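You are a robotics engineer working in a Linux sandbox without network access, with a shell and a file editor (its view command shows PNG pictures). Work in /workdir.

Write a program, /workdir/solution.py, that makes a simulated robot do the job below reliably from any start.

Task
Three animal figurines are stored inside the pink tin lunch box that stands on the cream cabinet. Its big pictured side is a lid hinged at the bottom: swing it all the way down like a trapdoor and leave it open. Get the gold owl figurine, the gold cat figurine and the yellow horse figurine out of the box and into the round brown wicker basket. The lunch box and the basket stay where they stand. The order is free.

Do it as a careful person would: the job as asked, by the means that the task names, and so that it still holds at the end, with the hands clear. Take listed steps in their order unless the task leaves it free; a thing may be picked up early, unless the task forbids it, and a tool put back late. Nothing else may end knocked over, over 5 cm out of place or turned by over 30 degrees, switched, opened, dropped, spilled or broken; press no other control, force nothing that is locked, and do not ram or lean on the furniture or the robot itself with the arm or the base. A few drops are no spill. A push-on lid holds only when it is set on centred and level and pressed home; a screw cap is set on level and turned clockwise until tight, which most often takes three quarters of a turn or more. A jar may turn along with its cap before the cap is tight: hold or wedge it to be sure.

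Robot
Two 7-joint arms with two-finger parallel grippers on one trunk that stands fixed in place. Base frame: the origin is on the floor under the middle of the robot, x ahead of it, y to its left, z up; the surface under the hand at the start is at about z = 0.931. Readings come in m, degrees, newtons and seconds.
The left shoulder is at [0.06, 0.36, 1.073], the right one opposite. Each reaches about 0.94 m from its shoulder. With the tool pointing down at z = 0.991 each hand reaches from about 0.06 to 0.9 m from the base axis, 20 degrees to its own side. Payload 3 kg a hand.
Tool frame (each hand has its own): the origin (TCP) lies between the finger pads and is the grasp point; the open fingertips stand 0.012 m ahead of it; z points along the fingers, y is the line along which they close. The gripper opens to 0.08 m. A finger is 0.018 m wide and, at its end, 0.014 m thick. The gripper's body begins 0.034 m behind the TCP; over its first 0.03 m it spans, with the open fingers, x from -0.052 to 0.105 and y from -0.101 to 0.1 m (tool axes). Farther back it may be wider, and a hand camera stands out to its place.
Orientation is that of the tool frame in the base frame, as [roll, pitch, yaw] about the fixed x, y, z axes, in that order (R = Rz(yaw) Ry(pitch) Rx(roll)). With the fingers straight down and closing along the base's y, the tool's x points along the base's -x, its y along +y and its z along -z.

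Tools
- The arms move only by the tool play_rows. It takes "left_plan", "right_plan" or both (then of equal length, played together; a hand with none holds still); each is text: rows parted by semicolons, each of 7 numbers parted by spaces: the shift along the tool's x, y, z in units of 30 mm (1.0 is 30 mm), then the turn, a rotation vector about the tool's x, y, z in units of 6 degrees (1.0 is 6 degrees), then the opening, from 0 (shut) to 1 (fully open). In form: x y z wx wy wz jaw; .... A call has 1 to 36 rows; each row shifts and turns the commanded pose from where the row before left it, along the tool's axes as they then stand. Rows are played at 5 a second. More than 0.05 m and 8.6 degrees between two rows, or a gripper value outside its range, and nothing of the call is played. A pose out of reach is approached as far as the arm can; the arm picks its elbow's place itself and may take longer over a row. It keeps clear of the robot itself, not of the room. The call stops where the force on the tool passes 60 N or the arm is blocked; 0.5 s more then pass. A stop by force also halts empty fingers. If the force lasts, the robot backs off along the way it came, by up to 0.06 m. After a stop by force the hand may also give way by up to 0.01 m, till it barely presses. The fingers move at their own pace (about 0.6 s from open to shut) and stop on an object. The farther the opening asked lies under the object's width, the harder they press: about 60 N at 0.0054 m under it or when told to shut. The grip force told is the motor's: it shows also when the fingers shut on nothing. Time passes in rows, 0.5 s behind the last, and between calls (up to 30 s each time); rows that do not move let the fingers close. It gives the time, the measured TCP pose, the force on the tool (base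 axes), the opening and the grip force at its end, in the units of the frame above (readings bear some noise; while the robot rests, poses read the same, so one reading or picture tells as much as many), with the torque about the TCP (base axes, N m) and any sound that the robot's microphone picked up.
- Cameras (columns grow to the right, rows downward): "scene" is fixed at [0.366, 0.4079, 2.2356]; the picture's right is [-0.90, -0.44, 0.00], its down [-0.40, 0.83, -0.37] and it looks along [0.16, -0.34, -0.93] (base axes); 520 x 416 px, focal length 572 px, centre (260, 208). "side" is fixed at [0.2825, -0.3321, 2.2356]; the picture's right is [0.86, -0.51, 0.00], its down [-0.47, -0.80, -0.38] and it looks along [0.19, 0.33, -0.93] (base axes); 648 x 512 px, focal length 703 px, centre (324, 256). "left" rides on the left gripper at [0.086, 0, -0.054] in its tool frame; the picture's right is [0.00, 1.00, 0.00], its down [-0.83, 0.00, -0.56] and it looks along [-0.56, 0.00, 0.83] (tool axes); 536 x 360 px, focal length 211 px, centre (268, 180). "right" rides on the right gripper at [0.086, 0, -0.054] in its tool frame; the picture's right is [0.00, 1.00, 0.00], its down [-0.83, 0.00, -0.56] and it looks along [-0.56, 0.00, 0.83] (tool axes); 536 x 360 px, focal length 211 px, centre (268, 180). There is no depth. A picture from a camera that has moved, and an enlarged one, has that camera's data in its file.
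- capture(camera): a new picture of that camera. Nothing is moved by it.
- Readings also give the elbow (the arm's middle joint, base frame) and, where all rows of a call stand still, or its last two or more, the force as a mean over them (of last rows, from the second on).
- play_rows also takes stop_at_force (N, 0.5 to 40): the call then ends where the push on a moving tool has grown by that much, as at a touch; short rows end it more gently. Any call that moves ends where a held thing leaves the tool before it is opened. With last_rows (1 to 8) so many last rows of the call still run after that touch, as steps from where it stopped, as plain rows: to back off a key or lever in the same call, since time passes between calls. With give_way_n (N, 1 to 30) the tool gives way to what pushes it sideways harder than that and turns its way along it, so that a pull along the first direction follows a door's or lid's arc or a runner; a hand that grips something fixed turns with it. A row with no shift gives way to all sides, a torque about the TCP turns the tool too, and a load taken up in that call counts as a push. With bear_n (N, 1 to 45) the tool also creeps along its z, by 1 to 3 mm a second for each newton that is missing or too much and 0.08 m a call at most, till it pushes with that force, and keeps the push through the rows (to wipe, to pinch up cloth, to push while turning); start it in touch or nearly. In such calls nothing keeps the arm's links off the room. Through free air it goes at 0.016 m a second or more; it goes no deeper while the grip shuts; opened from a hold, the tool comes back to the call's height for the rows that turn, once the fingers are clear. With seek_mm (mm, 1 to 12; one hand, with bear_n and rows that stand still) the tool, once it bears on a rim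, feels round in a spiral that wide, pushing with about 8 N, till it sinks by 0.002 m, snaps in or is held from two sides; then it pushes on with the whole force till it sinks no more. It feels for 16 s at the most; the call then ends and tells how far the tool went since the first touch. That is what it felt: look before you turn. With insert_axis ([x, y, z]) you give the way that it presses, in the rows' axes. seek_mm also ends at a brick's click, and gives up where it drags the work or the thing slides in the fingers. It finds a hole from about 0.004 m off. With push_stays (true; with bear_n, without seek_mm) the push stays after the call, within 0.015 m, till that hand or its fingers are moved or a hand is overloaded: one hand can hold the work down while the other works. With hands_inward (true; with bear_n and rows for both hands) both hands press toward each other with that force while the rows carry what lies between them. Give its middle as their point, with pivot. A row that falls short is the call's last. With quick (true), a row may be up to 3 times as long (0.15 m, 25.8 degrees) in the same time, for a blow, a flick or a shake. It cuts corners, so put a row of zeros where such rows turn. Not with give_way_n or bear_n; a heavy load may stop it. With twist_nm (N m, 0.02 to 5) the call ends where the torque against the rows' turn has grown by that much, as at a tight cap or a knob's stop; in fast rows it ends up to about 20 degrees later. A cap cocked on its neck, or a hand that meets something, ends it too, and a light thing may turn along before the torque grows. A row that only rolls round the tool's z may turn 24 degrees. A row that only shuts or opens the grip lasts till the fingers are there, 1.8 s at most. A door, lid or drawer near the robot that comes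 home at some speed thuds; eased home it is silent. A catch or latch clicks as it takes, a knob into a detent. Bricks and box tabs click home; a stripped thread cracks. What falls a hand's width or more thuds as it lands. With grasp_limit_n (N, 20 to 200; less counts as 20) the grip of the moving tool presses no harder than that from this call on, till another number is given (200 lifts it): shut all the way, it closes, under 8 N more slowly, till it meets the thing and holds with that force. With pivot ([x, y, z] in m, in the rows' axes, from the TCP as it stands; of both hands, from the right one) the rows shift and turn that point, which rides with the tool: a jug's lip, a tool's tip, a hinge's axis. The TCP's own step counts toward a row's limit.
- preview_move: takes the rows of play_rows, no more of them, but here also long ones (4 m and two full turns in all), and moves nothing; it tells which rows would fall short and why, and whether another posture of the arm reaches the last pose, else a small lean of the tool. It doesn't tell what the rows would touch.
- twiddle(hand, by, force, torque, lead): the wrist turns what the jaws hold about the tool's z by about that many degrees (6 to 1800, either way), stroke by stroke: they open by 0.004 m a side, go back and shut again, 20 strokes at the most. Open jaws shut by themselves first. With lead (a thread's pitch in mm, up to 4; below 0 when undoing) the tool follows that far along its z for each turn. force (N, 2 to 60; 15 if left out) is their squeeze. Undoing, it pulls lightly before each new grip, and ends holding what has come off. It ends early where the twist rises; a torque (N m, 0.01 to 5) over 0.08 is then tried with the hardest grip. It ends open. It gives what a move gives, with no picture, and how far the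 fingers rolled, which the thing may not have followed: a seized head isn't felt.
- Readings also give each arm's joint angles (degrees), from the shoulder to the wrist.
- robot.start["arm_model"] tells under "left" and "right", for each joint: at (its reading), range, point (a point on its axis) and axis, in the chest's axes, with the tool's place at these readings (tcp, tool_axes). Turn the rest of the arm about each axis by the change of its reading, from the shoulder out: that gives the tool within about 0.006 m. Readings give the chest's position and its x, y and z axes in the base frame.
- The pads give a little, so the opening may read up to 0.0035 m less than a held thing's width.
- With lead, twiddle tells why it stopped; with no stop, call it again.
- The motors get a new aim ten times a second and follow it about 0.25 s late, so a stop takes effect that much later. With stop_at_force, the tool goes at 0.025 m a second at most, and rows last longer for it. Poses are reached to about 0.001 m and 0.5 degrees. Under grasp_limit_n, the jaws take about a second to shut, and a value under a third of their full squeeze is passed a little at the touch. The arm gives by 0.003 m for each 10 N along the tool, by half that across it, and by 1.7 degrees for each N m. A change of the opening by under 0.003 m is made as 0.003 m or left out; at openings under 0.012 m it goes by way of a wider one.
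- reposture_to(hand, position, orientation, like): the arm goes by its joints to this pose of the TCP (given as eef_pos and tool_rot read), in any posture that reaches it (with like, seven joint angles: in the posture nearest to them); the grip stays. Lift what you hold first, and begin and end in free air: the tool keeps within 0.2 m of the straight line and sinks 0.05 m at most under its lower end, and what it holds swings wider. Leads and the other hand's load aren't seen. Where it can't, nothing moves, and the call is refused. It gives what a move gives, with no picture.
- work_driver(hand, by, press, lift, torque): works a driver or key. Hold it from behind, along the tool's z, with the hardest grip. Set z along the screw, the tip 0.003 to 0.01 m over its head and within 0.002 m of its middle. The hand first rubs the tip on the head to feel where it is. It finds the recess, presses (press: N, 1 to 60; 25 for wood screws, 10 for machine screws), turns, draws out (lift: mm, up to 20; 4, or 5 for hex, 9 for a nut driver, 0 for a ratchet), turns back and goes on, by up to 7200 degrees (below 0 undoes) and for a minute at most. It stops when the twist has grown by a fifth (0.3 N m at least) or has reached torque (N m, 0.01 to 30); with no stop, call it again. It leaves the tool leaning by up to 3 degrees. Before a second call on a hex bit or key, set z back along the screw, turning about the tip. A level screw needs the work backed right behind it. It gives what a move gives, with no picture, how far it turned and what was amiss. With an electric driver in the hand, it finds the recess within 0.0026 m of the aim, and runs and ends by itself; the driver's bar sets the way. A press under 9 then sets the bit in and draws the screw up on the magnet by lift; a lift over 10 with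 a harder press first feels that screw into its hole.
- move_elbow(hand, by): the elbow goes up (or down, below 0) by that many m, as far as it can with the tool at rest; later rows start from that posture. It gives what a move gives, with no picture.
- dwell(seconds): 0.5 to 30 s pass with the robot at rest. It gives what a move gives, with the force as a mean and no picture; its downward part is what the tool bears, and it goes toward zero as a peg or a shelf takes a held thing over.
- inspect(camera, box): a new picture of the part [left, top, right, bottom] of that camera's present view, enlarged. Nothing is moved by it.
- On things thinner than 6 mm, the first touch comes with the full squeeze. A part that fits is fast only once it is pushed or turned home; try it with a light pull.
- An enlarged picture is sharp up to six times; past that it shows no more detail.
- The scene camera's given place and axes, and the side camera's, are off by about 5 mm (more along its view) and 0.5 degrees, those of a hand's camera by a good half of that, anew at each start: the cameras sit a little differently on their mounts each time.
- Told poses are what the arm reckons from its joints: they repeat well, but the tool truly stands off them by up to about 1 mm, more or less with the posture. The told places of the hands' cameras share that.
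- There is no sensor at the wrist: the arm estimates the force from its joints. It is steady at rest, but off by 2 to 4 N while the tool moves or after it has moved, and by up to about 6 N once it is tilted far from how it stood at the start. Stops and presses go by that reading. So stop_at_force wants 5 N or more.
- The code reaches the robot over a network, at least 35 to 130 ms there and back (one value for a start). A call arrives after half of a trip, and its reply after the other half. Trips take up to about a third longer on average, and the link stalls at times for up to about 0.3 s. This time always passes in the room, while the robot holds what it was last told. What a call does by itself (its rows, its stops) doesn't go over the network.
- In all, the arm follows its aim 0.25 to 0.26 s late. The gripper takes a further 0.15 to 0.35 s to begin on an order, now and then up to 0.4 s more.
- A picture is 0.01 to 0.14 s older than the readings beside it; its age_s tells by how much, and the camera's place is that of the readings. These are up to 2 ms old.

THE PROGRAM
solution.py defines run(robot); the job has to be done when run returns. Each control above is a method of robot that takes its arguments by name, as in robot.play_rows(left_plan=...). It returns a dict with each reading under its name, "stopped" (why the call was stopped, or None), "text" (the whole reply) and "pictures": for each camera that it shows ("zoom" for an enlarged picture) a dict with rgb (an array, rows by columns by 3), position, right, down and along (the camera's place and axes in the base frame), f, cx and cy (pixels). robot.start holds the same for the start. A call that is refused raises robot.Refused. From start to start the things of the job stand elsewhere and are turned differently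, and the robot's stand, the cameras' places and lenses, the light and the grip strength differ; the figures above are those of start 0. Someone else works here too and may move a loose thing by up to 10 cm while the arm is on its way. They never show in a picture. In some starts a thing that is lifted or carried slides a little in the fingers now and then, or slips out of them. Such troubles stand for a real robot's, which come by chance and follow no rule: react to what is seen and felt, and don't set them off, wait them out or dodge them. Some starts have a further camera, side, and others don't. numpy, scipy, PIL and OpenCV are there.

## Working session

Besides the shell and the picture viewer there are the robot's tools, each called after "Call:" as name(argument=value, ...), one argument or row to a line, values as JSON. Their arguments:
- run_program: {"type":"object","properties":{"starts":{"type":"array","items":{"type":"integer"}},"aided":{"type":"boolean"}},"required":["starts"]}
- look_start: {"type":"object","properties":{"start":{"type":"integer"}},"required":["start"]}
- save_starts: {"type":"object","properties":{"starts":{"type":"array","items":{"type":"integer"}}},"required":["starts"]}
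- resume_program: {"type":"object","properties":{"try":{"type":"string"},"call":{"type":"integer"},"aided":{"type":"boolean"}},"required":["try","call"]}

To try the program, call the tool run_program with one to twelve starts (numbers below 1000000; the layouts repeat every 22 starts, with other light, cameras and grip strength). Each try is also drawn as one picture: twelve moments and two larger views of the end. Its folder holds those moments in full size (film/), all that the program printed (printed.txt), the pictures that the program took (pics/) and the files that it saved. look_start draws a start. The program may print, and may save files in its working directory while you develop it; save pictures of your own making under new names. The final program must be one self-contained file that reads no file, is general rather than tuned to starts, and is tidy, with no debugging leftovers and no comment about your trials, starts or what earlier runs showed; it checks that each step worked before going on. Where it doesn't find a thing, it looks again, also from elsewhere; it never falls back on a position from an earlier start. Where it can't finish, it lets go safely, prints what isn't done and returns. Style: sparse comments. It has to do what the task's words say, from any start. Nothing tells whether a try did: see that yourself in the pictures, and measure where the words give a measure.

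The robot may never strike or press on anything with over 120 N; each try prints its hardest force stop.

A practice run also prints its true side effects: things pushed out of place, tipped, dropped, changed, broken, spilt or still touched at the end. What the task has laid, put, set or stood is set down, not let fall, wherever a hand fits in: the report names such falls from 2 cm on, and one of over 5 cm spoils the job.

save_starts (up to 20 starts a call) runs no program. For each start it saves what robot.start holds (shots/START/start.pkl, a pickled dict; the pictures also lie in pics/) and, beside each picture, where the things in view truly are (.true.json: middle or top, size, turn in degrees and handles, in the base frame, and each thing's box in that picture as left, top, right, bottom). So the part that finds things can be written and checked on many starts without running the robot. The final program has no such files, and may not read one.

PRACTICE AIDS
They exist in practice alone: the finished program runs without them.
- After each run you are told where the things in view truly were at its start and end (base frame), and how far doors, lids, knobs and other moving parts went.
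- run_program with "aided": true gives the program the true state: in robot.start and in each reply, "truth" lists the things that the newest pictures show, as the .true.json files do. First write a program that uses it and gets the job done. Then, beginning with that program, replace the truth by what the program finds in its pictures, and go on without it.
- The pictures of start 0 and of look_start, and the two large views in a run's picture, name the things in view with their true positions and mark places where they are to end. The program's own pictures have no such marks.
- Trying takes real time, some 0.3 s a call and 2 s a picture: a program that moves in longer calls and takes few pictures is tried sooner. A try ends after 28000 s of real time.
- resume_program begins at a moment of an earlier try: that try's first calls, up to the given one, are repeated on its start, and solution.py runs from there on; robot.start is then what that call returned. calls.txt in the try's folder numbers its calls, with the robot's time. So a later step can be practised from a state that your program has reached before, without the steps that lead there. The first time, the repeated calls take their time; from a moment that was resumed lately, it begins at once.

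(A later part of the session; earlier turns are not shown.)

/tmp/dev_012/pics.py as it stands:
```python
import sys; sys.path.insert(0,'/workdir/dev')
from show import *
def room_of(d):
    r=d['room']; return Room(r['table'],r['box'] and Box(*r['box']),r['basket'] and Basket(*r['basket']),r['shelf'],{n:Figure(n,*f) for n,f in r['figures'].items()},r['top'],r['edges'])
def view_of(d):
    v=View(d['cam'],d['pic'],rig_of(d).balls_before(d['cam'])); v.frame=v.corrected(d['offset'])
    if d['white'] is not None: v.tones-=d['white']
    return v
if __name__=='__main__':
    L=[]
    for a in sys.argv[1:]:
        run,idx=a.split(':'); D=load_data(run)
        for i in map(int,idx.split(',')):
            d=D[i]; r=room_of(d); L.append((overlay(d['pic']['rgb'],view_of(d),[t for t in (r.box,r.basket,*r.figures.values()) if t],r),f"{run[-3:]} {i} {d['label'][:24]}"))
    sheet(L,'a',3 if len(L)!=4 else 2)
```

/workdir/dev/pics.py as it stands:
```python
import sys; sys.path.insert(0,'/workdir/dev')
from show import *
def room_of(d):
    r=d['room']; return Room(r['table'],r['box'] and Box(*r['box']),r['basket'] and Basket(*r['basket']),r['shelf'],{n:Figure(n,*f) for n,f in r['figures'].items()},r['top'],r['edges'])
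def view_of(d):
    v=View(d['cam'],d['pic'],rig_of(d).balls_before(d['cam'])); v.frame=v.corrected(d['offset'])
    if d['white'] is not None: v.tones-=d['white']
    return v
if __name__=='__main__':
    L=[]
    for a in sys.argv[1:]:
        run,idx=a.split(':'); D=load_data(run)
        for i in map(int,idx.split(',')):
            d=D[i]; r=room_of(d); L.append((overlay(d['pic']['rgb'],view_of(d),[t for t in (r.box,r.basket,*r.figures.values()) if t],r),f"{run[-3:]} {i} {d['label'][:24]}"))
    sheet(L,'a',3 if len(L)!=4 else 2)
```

```bash
cd /workdir && cat dev/p8_job.py
```

```text
# ---------------------------------------------------------------- the job

TURN = 3  # setbacks after which another figurine gets its turn


class Job:
    def __init__(self, robot):
        self.rig = Rig(robot)
        self.watch = Watch(self.rig)
        self.room = self.watch.room
        self.lookouts = {hand: self.rig.joints(hand) for hand in HANDS}
        self.setbacks = dict.fromkeys(("lid", *SHAPES), 0.0)
        self.troubles = {}

    def survey(self):
        """Looks round from where the hands are, and if that fails from other places."""
        for share in (0, 0.3, 0.15, 0.6):
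            try:
                return self.watch.survey()
            except Trouble:
                for hand in sorted(HANDS, key=self.rig.parked):
                    with suppress(Trouble):
                        self.rig.travel(self.room, hand, share * PARKED + (1 - share) * self.lookouts[hand])
        return self.watch.survey()

    def lid_is_open(self):
        return self.room.box is not None and self.room.box.angle > 84

    def open_lid(self):
        rig, room = self.rig, self.room
        option, hand, posture = plan_lid(rig, room)
        rig.bring(room, hand, posture)
        self.watch.check(self.watch.glance(hand))
        (above, near, inside, *arc), openings = lid_stroke(room.box, *option)
        rig.set_opening(hand, openings[0])
        for aside in (0, 0.002, -0.002, 0.004):
            shift = aside * room.box.frame[:3, 0]
            rig.move(hand, [shifted(near, shift)], speed=0.06)
            rig.follow(hand, [shifted(inside, shift)], speed=0.015, stop_at_force=6)
            if rig.short_of(hand, shifted(inside, shift)) < 0.005:
                break
        else:
            rig.move(hand, [above], openings=[FULL_OPEN])
            raise Astray("the finger didn't get behind the lid")
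        rig.follow(hand, arc, speed=0.05, openings=openings[3:])
        out = shifted(rig.tool(hand), -0.02 * room.box.frame[:3, 0])
        rig.follow(hand, [out], speed=0.012)
        rig.follow(hand, [shifted(out, 0.12 * UP)])
        room.box = replace(room.box, angle=88)
        self.watch.examine(room.box.point(0.02, 0, 0), 0.11)

    def in_basket(self, name):
        return name in self.room.figures and self.room.basket.holds(self.room.figures[name])

    def advance(self, name):
        """Takes a figurine one stage on: out onto the lid, or into the basket."""
        if name in self.watch.missing:
            self.watch.search(name)
            return
        transfer = plan_transfer(self.rig, self.room, self.room.figures[name], bold=self.setbacks[name] >= TURN)
        self.rig.bring(self.room, transfer.hand, transfer.posture)
        transfer = self.line_up(name, transfer)
        try:
            self.grip(name, transfer)
            self.carry(name, transfer)
        except Trouble:
            self.watch.lose(name)
            raise
        finally:
            self.let_go(name, transfer.hand)
        self.confirm(name, transfer)

    def line_up(self, name, transfer):
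        """Looks at the figurine once more and centres the fingers on it."""
        rig, watch, hand, planned = self.rig, self.watch, transfer.hand, self.room.figures[name]
        rig.move(hand, [transfer.ready])
        watch.check(watch.glance(hand))
        score, seen = watch.compare(planned, [watch.look(hand, planned.middle, 0.07)], 0.003)
        grasp = seen.frame @ np.linalg.inv(planned.frame) @ transfer.grasp
        off = to_local(transfer.grasp, grasp[:3, 3])
        if score < LIKELY or abs(off[1]) > 0.004 or norm(off) > 0.005 + 0.001 * min(self.setbacks[name], 3):
            watch.lose(name)
            raise Trouble(f"the {name} isn't where it was")
        shift = off[1] * transfer.grasp[:3, 1]
        self.room.figures[name] = planned.shifted(shift)
        return replace(transfer, grasp=shifted(transfer.grasp, shift),
                       way=[shifted(transfer.way[0], shift), *transfer.way[1:]])

    def grip(self, name, transfer):
        rig, hand = self.rig, transfer.hand
        rig.set_opening(hand, transfer.opening)
        rig.move(hand, [backed_off(transfer.grasp), backed_off(transfer.grasp, 0.04)], speed=0.06)
        rig.follow(hand, [transfer.grasp], speed=0.025, stop_at_force=7)
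        if rig.short_of(hand, transfer.grasp) > 0.005:
            raise Trouble(f"the hand didn't get to the {name}")
        if transfer.width:
            rig.set_opening(hand, 0, grasp_limit_n=40)
            least = transfer.width - (0.008 if transfer.basket else 0.014)
            if not max(least, 0.004) < rig.width(hand) < transfer.width + 0.006:
                raise Trouble(f"the {name} wasn't gripped")

    def carry(self, name, transfer):
        rig, room, hand, figure = self.rig, self.room, transfer.hand, self.room.figures[name]
        start, width, trail = rig.tool(hand), rig.width(hand), []

        def go(way):
            for corner in way:
                if abs(rig.width(hand) - width) > 0.003 and len(trail) < 2:
                    raise Trouble(f"the {name} slid in the fingers")
                rig.move(hand, [corner], speed=0.06 if rig.short_of(hand, corner) < 0.1 else 0.12)
                if transfer.basket:
                    trail.append(corner)

        def note_place():
            room.figures[name] = replace(figure, frame=rig.tool(hand) @ np.linalg.inv(start) @ figure.frame)

        def go_over_basket():
            go(transfer.way)
            note_place()
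            self.watch.check_basket(self.watch.glance(hand))
            return room.basket.foot - transfer.basket.foot

        try:
            if transfer.basket:
                shift = go_over_basket()
                if norm(shift) > 0.01:
                    transfer = plan_onward(rig, room, room.figures[name], transfer)
                    shift = go_over_basket()
                transfer = replace(transfer, way=[shifted(transfer.way[-1], shift)], goal=shifted(transfer.goal, shift))
            go(transfer.way)
            self.set_down(hand, transfer.goal, 0.001 if transfer.fall else 0.004)
        except Trouble:
            rig.settle()
            if rig.width(hand) > 0.003:
                for other in filter(self.in_basket, room.without(name).figures):
                    self.watch.lose(other)
                rig.follow(hand, trail[::-1], speed=0.08)
                here = rig.tool(hand)
                rig.follow(hand, [shifted(here, (start[2, 3] - here[2, 3]) * UP)], stop_at_force=6)
            raise
        finally:
            note_place()

    def set_down(self, hand, goal, beyond):
        rig = self.rig
        for _ in range(3):
            before = rig.short_of(hand, goal)
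            if before > 0.025:
                rig.follow(hand, [shifted(goal, 0.012 * UP)], speed=0.025, stop_at_force=7)
            if rig.width(hand) < 0.003:
                raise Trouble("the figurine slipped from the fingers")
            if rig.short_of(hand, goal) < 0.025:
                rig.follow(hand, [shifted(goal, -beyond * UP)], speed=0.012, stop_at_force=6)
                return
            if before - rig.short_of(hand, goal) < 0.006:
                break
        raise Trouble("something is in the way where the figurine should stand")

    def let_go(self, name, hand):
        rig = self.rig
        rig.set_opening(hand, rig.width(hand) + 0.012 if rig.opening[hand] == 0 else rig.opening[hand])
        rig.follow(hand, plan_retreat(self.room.without(name), rig.tool(hand), rig.opening[hand]), speed=0.08)
        rig.set_opening(hand, FULL_OPEN)

    def confirm(self, name, transfer):
        """Looks whether the figurine is where it was put; after the last one, whether all are in the basket."""
        watch, figure = self.watch, settled(self.room.figures[name], self.room)
        watch.lose(name)
        watch.check([watch.look(transfer.hand)])
        score, _ = watch.compare(figure, [watch.look(transfer.hand, figure.middle, 0.08)], 0.003)
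        if score > LIKELY and transfer.width:
            watch.regain(figure)
        if not self.undone():
            watch.examine(self.room.basket.foot, 0.09)

    def undone(self):
        return ["lid"] * (not self.lid_is_open()) + [name for name in SHAPES if not self.in_basket(name)]

    def rank(self, name):
        """The lid comes first, then a figurine just lost. The rest take turns, those outside the box ahead."""
        figure = self.room.figures.get(name)
        just_lost = not figure and not isinstance(self.troubles.get(name), Stuck)
        return name != "lid", not just_lost, self.setbacks[name] // TURN, bool(figure and self.room.box.holds(figure))

    def work(self):
        self.survey()
        while hopeful := [name for name in self.undone() if self.setbacks[name] < 5 * TURN]:
            name = min(hopeful, key=self.rank)
            self.troubles.pop(name, None)
            try:
                if name == "lid":
                    self.open_lid()
                elif self.lid_is_open():
                    self.advance(name)
                else:
                    return
                self.setbacks[name] += 0.25
            except Trouble as why:
                self.troubles[name] = why
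                self.setbacks[name] += TURN if isinstance(why, Stuck) else 1
                if isinstance(why, Astray):
                    self.survey()

    def finish(self):
        for hand in HANDS:
            try:
                self.rig.park(self.room, hand)
            except Trouble as why:
                print(f"The {hand} arm isn't drawn back: {why}.")
        for name in self.undone():
            lack = "the lid isn't open" if name == "lid" else f"the {name} isn't in the basket"
            print(f"Not done: {lack} ({self.troubles.get(name, 'not got to')}).")


def run(robot):
    job = Job(robot)
    try:
        job.work()
    except Trouble as why:
        print(f"Giving up: {why}.")
    job.finish()
```

```bash
cd /workdir && cat dev/p7_watch.py && cat dev/x_resume.py && cat build.sh && cat dev/harness.py
```

```text
# ---------------------------------------------------------------- keeping track of the room

LID_ANGLES = (5, 8, 12, 16, 20, 88)
SURE, LIKELY = 0.45, 0.3


class Watch:
    """Finds the things of the job and keeps the room up to date."""

    def __init__(self, rig):
        self.rig = rig
        self.room = Room(ROUGH_TOP)
        self.lenses = rig.robot.start["pictures"]
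        self.mount = np.linalg.inv(rig.tool("left")) @ camera_frame(self.lenses["left"])
        self.offsets = np.zeros((len(CAMERAS), 6))
        self.doubt = spread([0.004, 0.004, 0.008, 0.6, 0.6, 0.4] * 2, [0.0025, 0.0025, 0.008, 0.2, 0.2, 0.2] * 2)
        self.uncalibrated = set(HANDS)
        self.whites = {}
        self.missing = {}

    def look(self, camera, target=None, radius=None):
        """A new view; with a target, a hand camera's view of it, enlarged."""
        lens = self.lenses[camera]
        low, high = np.zeros(2), np.array(lens["rgb"].shape[1::-1])
        if target is not None:
            local = to_local(self.rig.tool(camera) @ self.mount, target)
            scale = lens["f"] / max(local[2], 0.02)
            middle = (lens["cx"], lens["cy"]) + scale * local[:2]
            low, high = np.clip(middle - scale * radius, 0, high - 60), np.clip(middle + scale * radius, 60, high)
        picture = self.rig.call("inspect", camera=camera, box=[int(side) for side in (*low, *high)])["pictures"]["zoom"]
        if target is None and camera in self.uncalibrated and self.rig.opening[camera] == FULL_OPEN:
            self.calibrate(camera, picture)
        view = View(camera, picture, self.rig.balls_before(camera))
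        view.frame = view.corrected(self.offsets[view.index])
        if self.whites.get(view.index) is None:
            top = lattice(pose(ROUGH_TOP * UP), np.arange(0.4, 0.85, 0.015), np.arange(-0.4, 0.3, 0.015))
            self.whites[view.index] = view.commonest_tone(top)
        if self.whites[view.index] is None:
            view.free[:] = 0
        else:
            view.tones -= self.whites[view.index]
        return view

    def with_cameras(self, thing, *sigmas):
        return Fit(thing, block_diag(spread(*sigmas), self.doubt), self.offsets)

    def calibrate(self, hand, picture):
        """Finds how the hand's camera sits on its mount, from where it sees the fingers."""
        fingers = self.with_cameras(Fingers(self.rig.tool(hand), self.rig.width(hand)), 0.0002)
        view = View(hand, picture, np.zeros((0, 4)))
        fit = best_fit(fingers, [view], Room(0), (0.005, 0.003, 0.002, 0.0015), 200, 0.94)
        if fit.share > 0.85:
            self.offsets, self.doubt = fit.offsets, fit.covariance[1:, 1:]
            self.uncalibrated.remove(hand)

    def align(self, view):
        """Finds how a fixed camera sits on its mount, from where it sees the box."""
        prior = self.with_cameras(self.room.box, 0.001, 0.001, 0.001, 0.2, 0.003, 0.5)
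        fit = best_fit(prior, [view], self.room, MEDIUM, 40, 0.9)
        if fit.share > 0.6 and fit.count > 25:
            self.offsets = fit.offsets
        view.frame = view.corrected(self.offsets[view.index])

    def take_box(self, fits, views, least):
        fit = max((fit for fit in fits if fit.thing.angle > 2.5), key=MERIT, default=None)
        if not fit or fit.share < least:
            raise Astray("the lunch box wasn't found")
        for view in views:
            view.frame = view.corrected(fit.offsets[view.index])
        self.room.move_box(fit.thing)
        return fit

    def find_box(self, views):
        bare = Room(self.room.table)
        guess = guess_box(views, self.room)
        rough = best_fit(Fit(guess, spread(0.02, 0.02, 0.007, 8, 0.01, 0.01)), views, bare, WIDE, 8).thing
        self.take_box([fit_edges(self.with_cameras(replace(rough, angle=angle), 0.03, 0.03, 0.01, 8, 0.03, 2),
                                 views, bare, NARROW) for angle in LID_ANGLES], views, 0.4)

    def measure_box(self, close, views, least):
        box, fits = self.room.box, []
        for angle in sorted(LID_ANGLES, key=lambda angle: abs(angle - box.angle)):
            prior = self.with_cameras(replace(box, angle=angle), 0.015, 0.015, 0.007, 3, 0.02, 2)
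            fits.append(best_fit(prior, close, self.room, MEDIUM, 10, 0.82))
            if fits[-1].share > 0.82 and fits[-1].thing.angle > 2.5:
                break
        self.offsets = self.take_box(fits, views, least).offsets

    def find_basket(self, views, least=0.45):
        fits = []
        for guess in guess_baskets(views, self.room):
            prior = Fit(guess, spread(0.02, 0.02, 0.003, 0.004))
            fits.append(best_fit(prior, views, self.room, (0.02, 0.012, 0.006, 0.004), 8, 0.75))
            if fits[-1].merit > 0.6:
                break
        fit = max(fits, key=MERIT)
        if fit.merit < least:
            raise Astray("the basket wasn't found")
        self.room.move_basket(fit.thing)

    def find_furniture(self, views):
        steep = [view for view in views if CAMERAS[view.index] in HANDS or view.frame[2, 2] < -0.75]
        frame = shifted(self.room.box.frame, -Box.HINGE * UP)
        self.room.shelf, self.room.top, self.room.edges = find_shelf(steep, frame), frame, find_top(steep, frame)

    def survey(self):
        """Finds box, basket and furniture from afar, then measures the box from close by."""
        room, first_time = self.room, not (self.missing or self.room.figures)
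        self.rig.settle()
        far = [self.look(camera) for camera in self.lenses]
        if first_time:
            room.box, room.table = None, ROUGH_TOP
        self.find_box(far)
        if first_time:
            self.find_furniture(far)
        self.find_basket(far, 0.25)
        wide, close = self.two_views(room.box.point(-0.03, 0, 0.1), 0.17, 50)
        try:
            self.measure_box(close, far + wide, 0.78)
        except Astray:
            self.find_box(wide)
            self.measure_box(close, far + wide, 0.65)
        for view in far:
            if CAMERAS[view.index] not in HANDS:
                self.align(view)
        self.find_basket(far + wide)
        if first_time:
            self.find_furniture(far)
            self.missing = {name: Figure(name, pose(room.box.point(0.03, 0, 0))) for name in SHAPES}

    def two_views(self, target, radius, elevation):
        """Wide and enlarged views of the target from two sides."""
        hand, postures = plan_views(self.rig, self.room, self.mount, target, radius, elevation)
        wide, close = [], []
        for posture in postures:
            self.rig.bring(self.room, hand, posture)
            self.rig.settle()
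            wide.append(self.look(hand))
            close.append(self.look(hand, target, radius))
        return wide, close

    def far_views(self):
        return [self.look(camera) for camera in self.lenses if camera not in HANDS]

    def track(self, thing, middle, play, views):
        """Fits a thing anew, with the fixed cameras' help if the views leave doubt. Returns the fit and the views."""
        fit = refit(thing, play, [view for view in views if norm(view.eye - middle) < 0.4], self.room)
        if fit.merit < 0.55:
            views = views + self.far_views()
            fit = refit(thing, play, views, self.room)
        return fit, views

    def check_box(self, views):
        room, play = self.room, spread(0.008, 0.005, 0.0005, 2, 0.001, 1)
        fit, views = self.track(room.box, room.box.point(0, 0, 0.08), play, views)
        if fit.count < 25:
            return
        if fit.share < 0.7:
            swung = max((fit_edges(Fit(replace(room.box, angle=angle), play), views, room, NARROW)
                         for angle in range(8, 89, 8)), key=MERIT)
            fit = swung if swung.merit > fit.merit + 0.15 else fit
        if fit.share < 0.55:
            raise Astray("the lunch box isn't as expected")
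        room.move_box(fit.thing)

    def check_basket(self, views):
        basket = self.room.basket
        fit, views = self.track(basket, basket.foot + basket.height * UP, spread(0.012, 0.012, 0.001, 0.001), views)
        if fit.share > 0.5:
            self.room.move_basket(fit.thing)
        elif fit.count > 25:
            self.find_basket(views)

    def check(self, views):
        self.check_box(views)
        self.check_basket(views)

    def glance(self, hand):
        self.rig.settle()
        return [self.look(hand)]

    def lose(self, name):
        self.missing[name] = self.room.figures.pop(name)

    def regain(self, figure):
        self.room.figures[figure.name] = figure
        del self.missing[figure.name]

    def compare(self, figure, views, play):
        maps = [clues(view, figure.name, self.room, figure.middle) for view in views]
        return refine_figure(figure, views, maps, self.room, play)

    def examine(self, place, radius, hint=None):
        """Checks the figurines known at a place and looks for the missing ones. Returns the doubtful finds."""
        room, doubtful = self.room, []
        target, near = np.append(place[:2], room.table + 0.045), radius < 0.12
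        try:
            wide, close = self.two_views(target, radius, 68 if room.basket.covers(place) else 25 if near else 50)
        except Stuck:
            return []
        self.check(wide)
        for name, figure in list(room.figures.items()):
            if norm(figure.middle - target) < radius and in_sight(figure, close, room):
                score, seen = self.compare(figure, close, 0.004)
                if score < LIKELY:
                    self.lose(name)
                elif near:
                    room.figures[name] = seen
        for name, last in sorted(self.missing.items()):
            score, figure = find_figure(hint if hint and hint.name == name else last, close, room, target, radius)
            if near and score > (LIKELY if room.basket.holds(last) and room.basket.holds(figure) else SURE):
                self.regain(figure)
            elif score > LIKELY:
                doubtful.append((score, figure))
        return doubtful

    def search(self, name):
        """Looks for a missing figurine where it was last, then in the basket, in the box and all over the top."""
        room, last, doubtful = self.room, self.missing[name], []
        front, back, right = room.edges
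        zones = lattice(room.top, np.linspace(front, back, 5)[1::2], np.linspace(right, 0.2, 5)[1::2]).reshape(-1, 3)
        places = [(room.box.point(0.02, 0, 0), 0.11), (room.basket.foot, 0.09)]
        places.sort(key=lambda place: norm(place[0] - last.middle))
        places.insert(int(room.box.holds(last) or room.basket.covers(last.middle)), (last.middle, 0.19))
        places += [(zone, 0.22) for zone in zones[np.argsort(norm(zones - last.middle))]]
        if room.basket.holds(last):
            # Unless it shows beside the basket, it lies hidden under the others.
            places, doubtful = places[:2], [(SURE, last)]
        for place, radius in places:
            for _, hint in self.examine(place, radius):
                if hint.name == name:
                    doubtful += [(score, figure) for score, figure in self.examine(hint.middle, 0.08, hint)
                                 if figure.name == name and norm(figure.middle - hint.middle) < 0.015]
            if name in room.figures:
                return
        if not doubtful:
            raise Stuck(f"the {name} wasn't found")
        self.regain(max(doubtful, key=SCORE)[1])


ARM_MODEL={'left': {'at': [8.44, -29.64, 6.65, 113.34, 3.19, 95.95, 14.52], 'range': [[-164.0, 164.0], [-99.0, 99.0], [-164.0, 164.0], [6.0, 174.0], [-164.0, 164.0], [-33.0, 179.0], [-209.0, 119.0]], 'point': [[0.06, 0.36, 0.0], [0.06, 0.36, 0.0], [-0.0946, 0.3829, 0.2747], [-0.0255, 0.363, 0.3152], [0.3343, 0.2645, 0.438], [0.3343, 0.2645, 0.438], [0.4198, 0.2425, 0.3313]], 'axis': [[0.0, 0.0, -1.0], [0.1467, 0.9892, 0.0], [0.4892, -0.0726, -0.8692], [0.2453, 0.9678, 0.0573], [-0.9623, 0.2502, -0.1066], [0.2515, 0.9679, 0.0019], [-0.0034, -0.0011, 1.0]], 'slides': [False, False, False, False, False, False, False], 'tcp': [0.4202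, 0.2426, 0.2313], 'tool_axes': [[-1.0, 0.0007, -0.0034], [0.0007, 1.0, 0.0011], [0.0034, 0.0011, -1.0]]}, 'right': {'at': [18.11, -3.52, 4.62, 84.02, 0.29, 99.48, 22.82], 'range': [[-164.0, 164.0], [-99.0, 99.0], [-164.0, 164.0], [6.0, 174.0], [-164.0, 164.0], [-33.0, 179.0], [-209.0, 119.0]], 'point': [[0.06, -0.36, 0.0], [0.06, -0.36, 0.0], [0.0416, -0.366, 0.3154], [0.1175, -0.3342, 0.3204], [0.4541, -0.1925, 0.4651], [0.4541, -0.1925, 0.4651], [0.5352, -0.1584, 0.3581]], 'axis': [[0.0, 0.0, 1.0], [-0.3108, 0.9505, 0.0], [-0.0583, -0.0191, 0.9981], [-0.3862, 0.9224, -0.0049], [0.9095, 0.3817, 0.1648], [-0.387, 0.9221, 0.0001], [0.0, 0.0001, -1.0]], 'slides': [False, False, False, False, False, False, False], 'tcp': [0.5352, -0.1584, 0.2581], 'tool_axes': [[-1.0, 0.0009, 0.0], [0.0009, 1.0, 0.0001], [0.0, 0.0001, -1.0]]}}
CHEST={'chest position': [-0.0001, -0.0002, 1.0728], 'chest axes': [[1.0, -0.0003, 0.0], [0.0003, 1.0, 0.0], [0.0, 0.0, 1.0]]}

class Resumed:
    def __init__(s,robot):
        s._r=robot; s.start={'arm_model':ARM_MODEL,**CHEST,**robot.start}; s.start['pictures']={}
        for c in CAMERAS:
            try: r=robot.capture(camera=c)
            except robot.Refused: continue
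            absorb(r); pics=s.start['pictures']; s.start.update(r); s.start['pictures']={**pics,c:r['pictures'][c]}
    def __getattr__(s,n): return getattr(s._r,n)
def resumed_job(robot):
    job=Job(Resumed(robot)); room=job.room; job.rig.ncalls=0
    box=true_box(T); b=T['wicker basket']; z=b['foot_top_z'][0]; k=int(np.argmin(norm(PIV_TRUE-box.frame[:2,3])))
    room.table,room.box,room.basket=z,box,Basket(np.array([*b['centre'][:2],z]),b['size'][0]/2,b['size'][2])
    room.shelf=box.frame@pose(np.array([*SHELF_TRUE[k],0])); room.top=shifted(box.frame,-0.005*UP); room.edges=(SHELF_TRUE[k][0]-0.045,SHELF_TRUE[k][0]+0.495,SHELF_TRUE[k][1]-0.665)
    for n in SHAPES:
        t=T.get(n+' figurine'); f=t and true_fig(n,t)
        if f and room.basket.holds(f): room.figures[n]=f
        else: job.watch.missing[n]=Figure(n,pose(box.point(0.03,0,0)))
    return job
def run(robot):
    try:
        job=resumed_job(robot)
        try: experiment(job)
        except Trouble as why: print('gave up',why)
        job.finish()
    except BaseException: log(traceback.format_exc()); raise
    finally: pickle.dump(DATA,open('data.pkl','wb')); builtins.print('events:',EVENTS,'cpu %.0f'%time.process_time())
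def experiment(job): job.work()
def where(job,name,hand):
    job.rig.call('capture',camera=hand); b=true_box(T); t=T[name+' figurine']
    return 'box %s %s at %s yaw %s tilt %s'%(b.frame[:2,3],name,(to_local(b.frame,np.array(t['centre']))*1000).round(),t['yaw'],t['tilt'])
#!/bin/bash
# ./build.sh [dev|<extra dev files>]
cd /workdir; cat dev/p[0-9]*.py > solution.py
if [ -n "$1" ]; then cat dev/aid_common.py dev/harness.py >> solution.py; for x in "$@"; do [ "$x" != dev ] && cat dev/$x.py >> solution.py; done; fi
python -c "import ast;ast.parse(open('solution.py').read())" && wc -l solution.py

# ======== DEV HARNESS
import pickle,time,builtins,traceback,functools
_log=open("log.txt","w")
def log(*a): builtins.print(*a,file=_log,flush=True)
np.set_printoptions(precision=4, suppress=True, linewidth=200)
T={}; DATA=[]; JOB=[]; LABEL=['']; EVENTS=[]
def absorb(rep):
    for t in rep.get('truth',[]):
        if 'figurine' in t['name'] and t['size'][2]>0.1: continue
        T[t['name']]=t
def _call(s,control,_old=Rig.call,**kw):
    try: rep=_old(s,control,**kw)
    except Trouble as e: log('   !!',e); EVENTS.append('refused'); raise
    absorb(rep); s.ncalls=getattr(s,'ncalls',0)+1
    if control in('play_rows','reposture_to'):
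        h=kw.get('hand') or ('left' if 'left_plan' in kw else 'right')
        log('     #%d'%s.ncalls,control[:4],h[0],rep['clock'],rep[h+'_eef_pos'],'F',rep[h+'_ft_force'],'w',rep[h+'_gripper_width'],'q',s.joints(h).round().astype(int),
              'dq %d'%np.abs(s.joints(h)-kw['like']).max() if 'like' in kw else '',JOB and 'gap %.3f'%s.gaps(JOB[0].room,h,s.arms[h].centres(s.joints(h)[None]))[0,:-len(HAND_OUTLINE)].min(),(rep['stopped'] or '')[:75])
    return rep
Rig.call=_call
def _look(s,camera,target=None,radius=None,_old=Watch.look):
    v=_old(s,camera,target,radius); rig=s.rig; p=dict(rig.state['pictures']['zoom']); p['rgb']=cv2.imencode('.png',p['rgb'])[1]
    DATA.append(dict(label=LABEL[-1],cam=camera,pic=p,truth=dict(T),tools={h:rig.tool(h) for h in HANDS},q={h:rig.joints(h) for h in HANDS},w={h:rig.width(h) for h in HANDS},
        offset=s.offsets[v.index].copy(),white=s.whites[v.index],room=dump_room(s.room)))
    log('     pic',len(DATA)-1,camera,'zoom' if radius else ''); return v
Watch.look=_look
def dump_room(r): return dict(table=r.table,box=r.box and (r.box.frame,r.box.scale,r.box.angle),basket=r.basket and (r.basket.foot,r.basket.radius,r.basket.height),shelf=r.shelf,top=r.top,edges=r.edges,figures={n:(f.frame,f.scale) for n,f in r.figures.items()})
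def fig_err(f):
    t=T.get(f.name+' figurine')
    if not t: return '%s at %s up %.2f'%(f.name,f.middle.round(3),f.frame[2,2])
    if t['tilt']>10 or not f.upright: return '%s lying? est %s up %.2f true %s tilt %s'%(f.name,f.middle.round(3),f.frame[2,2],t['centre'],t['tilt'])
    g=true_fig(f.name,t); head=lambda f:to_world(f.frame,f.scale*np.array([f.shape.grips[0].point]))[0]
    return '%s err %s %.0fdeg'%(f.name,((head(f)-head(g))*1000).round(1),norm(twist(f.frame,g.frame)))
def errs():
    r=JOB[0].room; out=[]
    if r.box and 'lunch box lid' in T:
        t=true_box(T); b=r.box; out.append('box err %s true %s'%(np.r_[to_local(t.frame,b.frame[:3,3])*1000,twist(t.frame,b.frame)[2],(b.scale-t.scale)*100,b.angle-t.angle].round(1),t.frame[:2,3]))
    elif r.box: out.append('box %s %.1f'%(r.box.frame[:3,3].round(4),r.box.angle))
    if r.basket and 'wicker basket' in T:
        t=T['wicker basket']; k=r.basket; out.append('basket err %s true %s'%((np.r_[k.foot[:2]-t['centre'][:2],k.foot[2]-t['foot_top_z'][0],k.radius-t['size'][0]/2,k.height-t['size'][2]]*1000).round(1),t['centre'][:2]))
    elif r.basket: out.append('basket %s'%r.basket.foot.round(4))
    return ' '.join(out)
def trace(owner,name,after=None,before=lambda *a:''):
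    old=globals()[name] if owner is None else getattr(owner,name)
    def new(*a,**k):
        t0=time.process_time(); LABEL.append(name+' '+str(before(*a)))
        try: r=old(*a,**k)
        except Trouble as e:
            log(LABEL[-1],'TROUBLE',e)
            if not hasattr(e,'seen'): e.seen=1; EVENTS.append(f'#{JOB[0].rig.ncalls} {LABEL[-1]}: {str(e)[:70]}')
            raise
        finally: lab=LABEL.pop()
        log(lab,'%.1fs'%(time.process_time()-t0),after(r,*a) if after else ''); return r
    if owner is None: globals()[name]=new
    else: setattr(owner,name,new)
def tr(t,*a): return t and 'hand %s lean %.0f w %.4f open %.4f fall %.3f cost %.1f %s goal %s'%(t.hand,np.degrees(np.arccos(-t.grasp[2,2])),t.width,t.opening,t.fall,t.cost,'BASKET' if t.basket else 'LID',t.goal[:3,3].round(3))
trace(None,'best_fit',lambda r,*a:'%s share %.2f n %d'%(type(r.thing).__name__,r.share,r.count))
trace(None,'plan_transfer',tr); trace(None,'plan_onward',tr); trace(None,'plan_lid',lambda r,*a:r[:2]); trace(None,'plan_views',lambda r,*a:r[0])
trace(None,'find_figure',lambda r,*a:'%.2f %s'%(r[0],fig_err(r[1])))
trace(Watch,'compare',lambda r,*a:'%.2f %s | prior %s'%(r[0],fig_err(r[1]),fig_err(a[1])))
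trace(Watch,'take_box',lambda r,*a:'%.2f '%r.share+errs())
trace(None,'refit',lambda r,*a:'%s share %.2f n %d views %d'%(type(r.thing).__name__,r.share,r.count,len(a[2])))
for n in('find_basket','check_basket','survey'): trace(Watch,n,lambda r,*a:errs())
trace(Watch,'find_furniture',lambda r,s,*a:(s.room.shelf is not None and to_local(s.room.top,s.room.shelf[:3,3]).round(3),np.round(s.room.edges,3)))
trace(Watch,'examine',lambda r,*a:len(r),lambda s,p,r,*h:(p.round(3),r)); trace(Job,'open_lid')
for n in('line_up','grip','carry','let_go','confirm','advance'): trace(Job,n,None,lambda s,n,*a:n)
def _init(s,robot,_old=Job.__init__): _old(s,robot); JOB.append(s)
Job.__init__=_init
def run(robot,_old=run):
    absorb(robot.start)
    try: _old(robot)
    except BaseException: log(traceback.format_exc()); raise
    finally:
        pickle.dump(DATA,open('data.pkl','wb')); builtins.print('events:',EVENTS,'cpu %.0f'%time.process_time())
```

```bash
cd /workdir && cat dev/p3_room.py && cat dev/t25.py
```

```text
# ---------------------------------------------------------------- the things of the job

@dataclass
class Grip:
    point: tuple
    width: float
    leeway: float = 0.0  # how far the closing direction may differ from the bearing
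    bearing: float = 90.0
    cost: float = 0.0


@dataclass
class Shape:
    """A figurine at nominal size: a round foot and ellipsoids (middle, half axes, pitch); it faces +x."""
    foot_radius: float
    foot_height: float
    parts: list
    grips: list
    plump: bool = False  # the fingers find no hollows in it

    def __post_init__(self):
        half = self.foot_height / 2
        rim = heading(np.arange(0, 360, 30.0)) * (self.foot_radius - half) + half * UP
        balls = [np.column_stack([rim, np.full(len(rim), half)])]
        for middle, size, pitch in self.parts:
            longest, radius = np.argmax(size), np.sort(size)[1]
            reach = turn(EY, pitch)[:, longest] * (size[longest] - radius) * 0.8
            count = 1 if size[longest] < 1.2 * radius else 2 if size[longest] < 2.5 * radius else 3
            balls.append(row_of_balls(middle - reach * (count > 1), middle + reach, radius, count))
        self.balls = np.vstack(balls)
        self.middles = np.array([middle for middle, _, _ in self.parts])
        self.stretches = np.array([turn(EY, pitch) * size for _, size, pitch in self.parts])
        self.shrinks = np.linalg.inv(self.stretches)
        counts = [int(4 + 550 * size.sum()) for _, size, _ in self.parts]
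        self.owners = np.repeat(np.arange(len(counts)), counts)
        self.circles = np.vstack([ring_strokes(0, 1, count) for count in counts])
        self.skin, self.normals = self.surface()
        self.bulk, self.slopes = wrapped(self.skin) if self.plump else (self.skin, self.normals)

    def surface(self):
        """Points spread over the surface, and the normals there; ears and eyes give no hold and have none."""
        points, normals = [], []
        for (middle, size, _), stretch, shrink in zip(self.parts, self.stretches, self.shrinks):
            rays = globe(int(1.7e5 * size.sum() ** 2))
            points.append(middle + rays @ stretch.T)
            normals.append(unit(rays @ shrink) * (size.max() > 0.008))
        outward = heading(np.arange(0, 360, 8.0))
        for height, inset in product((0, self.foot_height), (0, 0.001, 0.004, 0.007)):
            points.append(outward * (self.foot_radius - inset) + height * UP)
            normals.append(np.tile(UP if height else -UP, (len(outward), 1)) if inset else outward)
        return np.vstack(points), np.vstack(normals)

    def outline(self, eye):
        """Strokes round each part and round the foot, and which of them lie on the silhouette."""
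        eyes = np.einsum("pij,pj->pi", self.shrinks, eye - self.middles)
        near = 1 / norm(eyes)[:, None] ** 2
        side = unit(np.cross(eyes, (0.1, 0.2, 1))) * np.sqrt(np.maximum(1 - near, 0.01))
        centres, firsts, seconds = np.einsum("pij,kpj->kpi", self.stretches,
                                             [eyes * near, side, np.cross(unit(eyes), side)])[:, self.owners, None]
        body = (self.middles[self.owners, None] + centres
                + self.circles[..., :1] * firsts + self.circles[..., 1:2] * seconds)
        rings = [ring_strokes(self.foot_height * UP, self.foot_radius, 32),
                 ring_strokes(0, self.foot_radius, 32)[:, ::-1]]
        strokes = np.vstack([body, *rings])
        rays = unit((strokes[:, 0] - eye) @ np.swapaxes(self.shrinks, 1, 2))
        covered = (norm(eyes)[:, None] ** 2 - np.einsum("pni,pi->pn", rays, eyes) ** 2 < 0.98).any(0)
        if eye[2] < 0:
            sole = eye + (body[:, 0] - eye) * eye[2] / (eye[2] - body[:, 0, 2:])
            covered[:len(body)] |= norm(sole) < self.foot_radius
        wall = rings[1][:, 1] @ eye > self.foot_radius ** 2
        rims = np.concatenate([wall != (eye[2] > self.foot_height), wall != (eye[2] < 0)])
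        flipped = len(body) + np.flatnonzero(np.tile(wall, 2))
        strokes[flipped] = strokes[flipped, ::-1]
        return strokes, np.append(np.ones(len(body), bool), rims) & ~covered


def parts(*rows):
    """Ellipsoids given in mm; one on the left side stands for a pair."""
    return [(np.array([x, side, z]) / 1000, np.array(size) / 1000, pitch)
            for (x, y, z), size, pitch in rows for side in sorted({y, -abs(y)})]


SHAPES = {
    "horse": Shape(0.0207, 0.006,
                   parts(((0.5, 0, 41.5), (23.5, 8.7, 9), 0), ((16.5, 0, 58), (9, 5, 16), 28),
                         ((31, 0, 70), (13, 4.5, 6), 21), ((21, 3.5, 78), (1.8, 1.4, 4), 0),
                         ((16.3, 5.4, 23), (2.7, 3, 17), 0), ((-15, 5.4, 23), (2.7, 3, 17), 0),
                         ((-22, 0, 36.5), (2.6, 2, 11), 0), ((0, 0, 47.5), (6, 8.7, 4.3), 0)),
                   [Grip((0.021, 0, 0.063), 0.011), Grip((0.005, 0, 0.043), 0.017),
                    Grip((0, 0, 0.042), 0.048, bearing=0, cost=2)]),
    "cat": Shape(0.0232, 0.0075,
                 parts(((-2, 0, 31.7), (18.7, 17.3, 26), 0), ((5.6, 0, 67.5), (13.5, 14.5, 13), 0),
                       ((5, 9, 83), (3, 3.3, 7.7), 0), ((15.7, 7, 21), (4.4, 3.7, 14.4), 0),
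                       ((-17.5, -13, 30), (2.7, 2.5, 20), 0)),
                 [Grip((0.0035, 0, 0.0665), 0.03, 30), Grip((-0.002, 0, 0.035), 0.039, 15, cost=1)], plump=True),
    "owl": Shape(0.0203, 0.0075,
                 parts(((0, 0, 32), (17, 18.7, 25.4), 0), ((1.3, 0, 63.5), (14.8, 16.7, 14), 0),
                       ((0.6, 12.5, 78), (2.3, 2.5, 6.5), 0), ((14, 8, 65), (2.7, 5.7, 6.3), 0)),
                 [Grip((0.0013, 0, 0.0635), 0.0335, 90), Grip((0, 0, 0.032), 0.037, 90)], plump=True),
}


@dataclass
class Figure:
    name: str
    frame: np.ndarray
    scale: float = 1.0

    @property
    def shape(self):
        return SHAPES[self.name]

    @property
    def middle(self):
        return self.frame[:3, 3] + 0.036 * self.scale * self.frame[:3, 2]

    @property
    def upright(self):
        return self.frame[2, 2] > 0.95

    def balls(self):
        return placed(self.frame, self.shape.balls * self.scale)

    def shifted(self, by):
        return Figure(self.name, shifted(self.frame, by), self.scale)

    def changed(self, by):
        axes = turn(by[3:6], 1) @ self.frame[:3, :3]
        place = self.middle + by[:3] - 0.036 * self.scale * axes[:, 2]
        return Figure(self.name, pose(place, axes), self.scale + by[6])

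    def outline(self, eye):
        strokes, shown = self.shape.outline(to_local(self.frame, eye) / self.scale)
        return to_world(self.frame, strokes * self.scale), shown


@dataclass
class Box:
    """Its frame lies in the middle of the hinge, x into the box, z up. Sizes are nominal, times scale."""
    frame: np.ndarray
    scale: float
    angle: float
    HALF, FRONT, BACK, TOP, LID, WALL, HINGE = 0.1065, 0.0032, 0.0873, 0.1706, 0.1706, 0.0013, 0.005

    def up_lid(self, angle):
        return self.frame[:3, :3] @ turn(EY, -angle) @ UP

    def lid_frame(self):
        return self.frame @ pose(np.zeros(3), turn(EY, -self.angle))

    def point(self, *local):
        return self.frame[:3, 3] + self.frame[:3, :3] @ local

    def inland(self, points):
        """How far the points lie inside the ground plan of the box and its open lid."""
        x, y, _ = np.moveaxis(to_local(self.frame, points) / self.scale, -1, 0)
        return np.minimum.reduce([x + self.LID, self.BACK - x, self.HALF - np.abs(y)])

    def holds(self, figure):
        return self.inland(figure.middle) > 0 and to_local(self.frame, figure.middle)[0] > -0.025

    def distance(self, points):
        local = to_local(self.frame, points) / self.scale
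        low, high = np.array([(self.FRONT, -self.HALF, -self.HINGE), (self.BACK, self.HALF, self.TOP)])
        hollow = block_distance(local, low + (-1, 0.002, 0.002), high - 0.002)
        walls = np.maximum(block_distance(local, low, high), -hollow)
        walls = np.where(hollow < 0, np.hypot(hollow, np.maximum(self.FRONT - local[..., 0], 0)), walls)
        handle = block_distance(local, (0.04, -0.048, self.TOP), (0.05, 0.048, self.TOP + 0.029))
        return np.minimum(walls, handle) * self.scale

    def lid_distance(self, points):
        local = to_local(self.lid_frame(), points) / self.scale
        return block_distance(local, (-0.002, -self.HALF, 0), (0.002, self.HALF, self.LID)) * self.scale

    def changed(self, by):
        frame = pose(self.frame[:3, 3] + by[:3], turn(UP, by[3]) @ self.frame[:3, :3])
        return Box(frame, self.scale + by[4], self.angle + by[5])

    def outline(self, eye):
        """Strokes along the edges, and which of them can show from the eye."""
        body, facing = block_strokes((self.FRONT, -self.HALF, -self.HINGE), (self.BACK, self.HALF, self.TOP),
                                     to_local(self.frame, eye) / self.scale, (7, 14, 12))
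        near_rim = (body[:, 0, 0] == self.FRONT) & (facing == 2)
        body[near_rim] = np.clip(body[near_rim], (0, self.WALL - self.HALF, -1),
                                 (1, self.HALF - self.WALL, self.TOP - self.WALL))
        shown = (facing > 0) & (body[:, 0, 2] > 0)
        lid, facing = block_strokes((-self.WALL, -self.HALF, 0), (self.WALL, self.HALF, self.LID),
                                    to_local(self.lid_frame(), eye) / self.scale, (0, 14, 12))
        return (np.vstack([to_world(self.frame, body * self.scale), to_world(self.lid_frame(), lid * self.scale)]),
                np.append(shown, (facing == 1) & (lid[:, 0, 2] > 0)))


@dataclass
class Basket:
    foot: np.ndarray
    radius: float
    height: float
    TAPER, FLOOR, WALL = 0.81, 0.005, 0.004

    def covers(self, points, share=1.0):
        return norm((points - self.foot)[..., :2]) < share * self.radius

    def holds(self, figure):
        return self.covers(figure.middle, 0.8) and figure.middle[2] < self.foot[2] + self.height

    def distance(self, points):
        local = points - self.foot
        flat = np.stack([norm(local[..., :2]), local[..., 2]], -1)
        half = self.WALL / 2
        base = np.array([self.TAPER * self.radius - half, 0])
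        wall = np.array([self.radius - half, self.height - half]) - base
        share = np.clip((flat - base) @ wall / (wall @ wall), 0, 1)
        return norm(flat - base - share[..., None] * wall) - half

    def changed(self, by):
        return Basket(self.foot + (*by[:2], 0), self.radius + by[2], self.height + by[3])

    def outline(self, eye):
        """The outer edge of the far rim, the inner edge of the near one, and the wall's outline."""
        top, away = self.foot + self.height * UP, eye - self.foot
        level = self.radius * (self.TAPER + (1 - self.TAPER) * away[2] / self.height)
        grazing = np.degrees(np.arccos(min(level / norm(away[:2]), 1)))
        bearing = np.degrees(np.arctan2(away[1], away[0]))
        rings = [ring_strokes(top, self.radius, 48), ring_strokes(top, self.radius - self.WALL, 48),
                 ring_strokes(self.foot, self.TAPER * self.radius, 48)]
        near = np.abs((np.arange(48) * 7.5 - bearing + 180) % 360 - 180) < grazing
        sides = [line_strokes(self.foot + self.TAPER * self.radius * side, top + self.radius * side, 6)
                 for side in heading(bearing + np.array([-grazing, grazing]))]
        return np.vstack(rings + sides), np.concatenate([~near, near, near, np.full(12, grazing > 25)])


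@dataclass
class Room:
    """What the arms have to keep clear of. The shelf fills x > 0, y > 0 of its frame."""
    table: float
    box: Box = None
    basket: Basket = None
    shelf: np.ndarray = None
    figures: dict = field(default_factory=dict)
    top: np.ndarray = None  # a frame on the cabinet's top
    edges: tuple = None  # its front, back and right edge in that frame
    with_lid: bool = True

    def without(self, name):
        return replace(self, figures={key: figure for key, figure in self.figures.items() if key != name})

    def with_thing(self, thing):
        if isinstance(thing, Figure):
            return self.without(thing.name)
        return replace(self, box=thing) if isinstance(thing, Box) else replace(self, basket=None)

    def move_box(self, box):
        """Figurines go along with a clear shift; a slight one is taken as a better measurement."""
        for name, figure in self.figures.items():
            if self.box.inland(figure.middle) > 0 and norm(box.frame[:3, 3] - self.box.frame[:3, 3]) > 0.012:
                self.figures[name] = replace(figure, frame=box.frame @ np.linalg.inv(self.box.frame) @ figure.frame)
        self.box, self.table = box, box.frame[2, 3] - Box.HINGE

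    def move_basket(self, basket):
        for name, figure in self.figures.items():
            if self.basket.holds(figure):
                self.figures[name] = figure.shifted(basket.foot - self.basket.foot)
        self.basket = basket

    def shelf_distance(self, points):
        if self.shelf is None:
            return np.full(points.shape[:-1], np.inf)
        return block_distance(to_local(self.shelf, points), (0, 0, -3), (3, 3, 3))

    def distance(self, points, floors=True):
        flat = points.reshape(-1, 3)
        gap = self.shelf_distance(flat)
        if floors:
            gap = np.minimum(gap, flat[:, 2] - self.table)
        things = [(f.middle, 0.15, lambda p, balls=f.balls(): balls_distance(p, balls)) for f in self.figures.values()]
        if self.box:
            things.append((self.box.frame[:3, 3], 0.36, self.box.distance))
            if self.with_lid and floors:
                things.append((self.box.frame[:3, 3], 0.34, self.box.lid_distance))
        if self.basket:
            things.append((self.basket.foot, 0.26, self.basket.distance))
        for middle, reach, distance in things:
            near = norm(flat - middle) < reach
            gap[near] = np.minimum(gap[near], distance(flat[near]))
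        return gap.reshape(points.shape[:-1])

    def level(self, points):
        """Height of what a thing at each of the points would rest on."""
        x = to_local(self.box.frame, points)[..., 0]
        on_tin = np.where(x > 0, 0.002, Box.HINGE + 0.001 - x * np.cos(np.radians(self.box.angle)))
        return self.table + np.where(self.basket.covers(points), Basket.FLOOR, on_tin * (self.box.inland(points) > 0))

    def inland(self, points):
        """How far the points lie inside the edges of the cabinet's top, or of the open lid."""
        x, y, _ = np.moveaxis(to_local(self.top, points), -1, 0)
        front, back, right = self.edges
        return np.maximum(np.minimum.reduce([x - front, back - x, y - right]), self.box.inland(points))

    def shows(self, eye, points):
        """Which of the points aren't hidden from the eye."""
        way, gone, free = unit(eye - points), np.full(len(points), 0.005), np.ones(len(points), bool)
        things = replace(self, table=-1.0, shelf=None)
        for _ in range(24):
            gap = things.distance(points + np.minimum(gone, norm(eye - points))[:, None] * way)
            free &= gap > 0.0004
            gone += np.maximum(gap, 0.0025)
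        return free

    def clearance(self, tools, balls, floors=True):
        return (self.distance(to_world(tools, balls[:, :3]), floors) - balls[:, 3]).min(-1)


from pics import *
from t8 import gdesc
import time
run,i,name=sys.argv[1].split(':'); d=load_data(run)[int(i)]; room=room_of(d); rig=rig_of(d)
if name not in room.figures:
    D=load_data(run); V=[view_of(D[j]) for j in eval(sys.argv[2])]
    s,f=find_figure(Figure(name,pose(room.box.point(.03,0,0))),V,room,room.box.point(.02,0,.04),0.11); room.figures[name]=f; print(s)
f=room.figures[name]; pickle.dump((f.frame,f.scale),open('/tmp/fig.pkl','wb'))
print(to_local(room.box.frame,f.middle),room.box.frame[:3,:3].T@f.frame[:3,2])
for kind in os.environ.get('K','pinch hook').split():
    t0=time.time()
    G=bred_grasps(room,f,partial(hook,f,room.box),rig.random) if kind=='hook' else bred_grasps(room.without(name),f,partial(pinch,f,0),rig.random)
    print(kind,len(G[0]),'%.1fs'%(time.time()-t0))
    for k in range(0,len(G[0]),max(1,len(G[0])//6)): print('  ',gdesc(G[0][k],room),to_local(room.box.frame,G[0][k][:3,3]).round(3),'w %.4f o %.4f c %.1f'%(G[1][k],G[2][k],G[3][k]))
    R=reachable_grasps(rig,room,G)
    for t in R[:6]: print(' R',t.hand,gdesc(t.grasp,room),to_local(room.box.frame,t.grasp[:3,3]).round(3),'o %.4f c %.1f'%(t.opening,t.cost),'slope %.0f'%np.degrees(np.arcsin(t.grasp[:3,2]@room.box.frame[:3,0])))
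```

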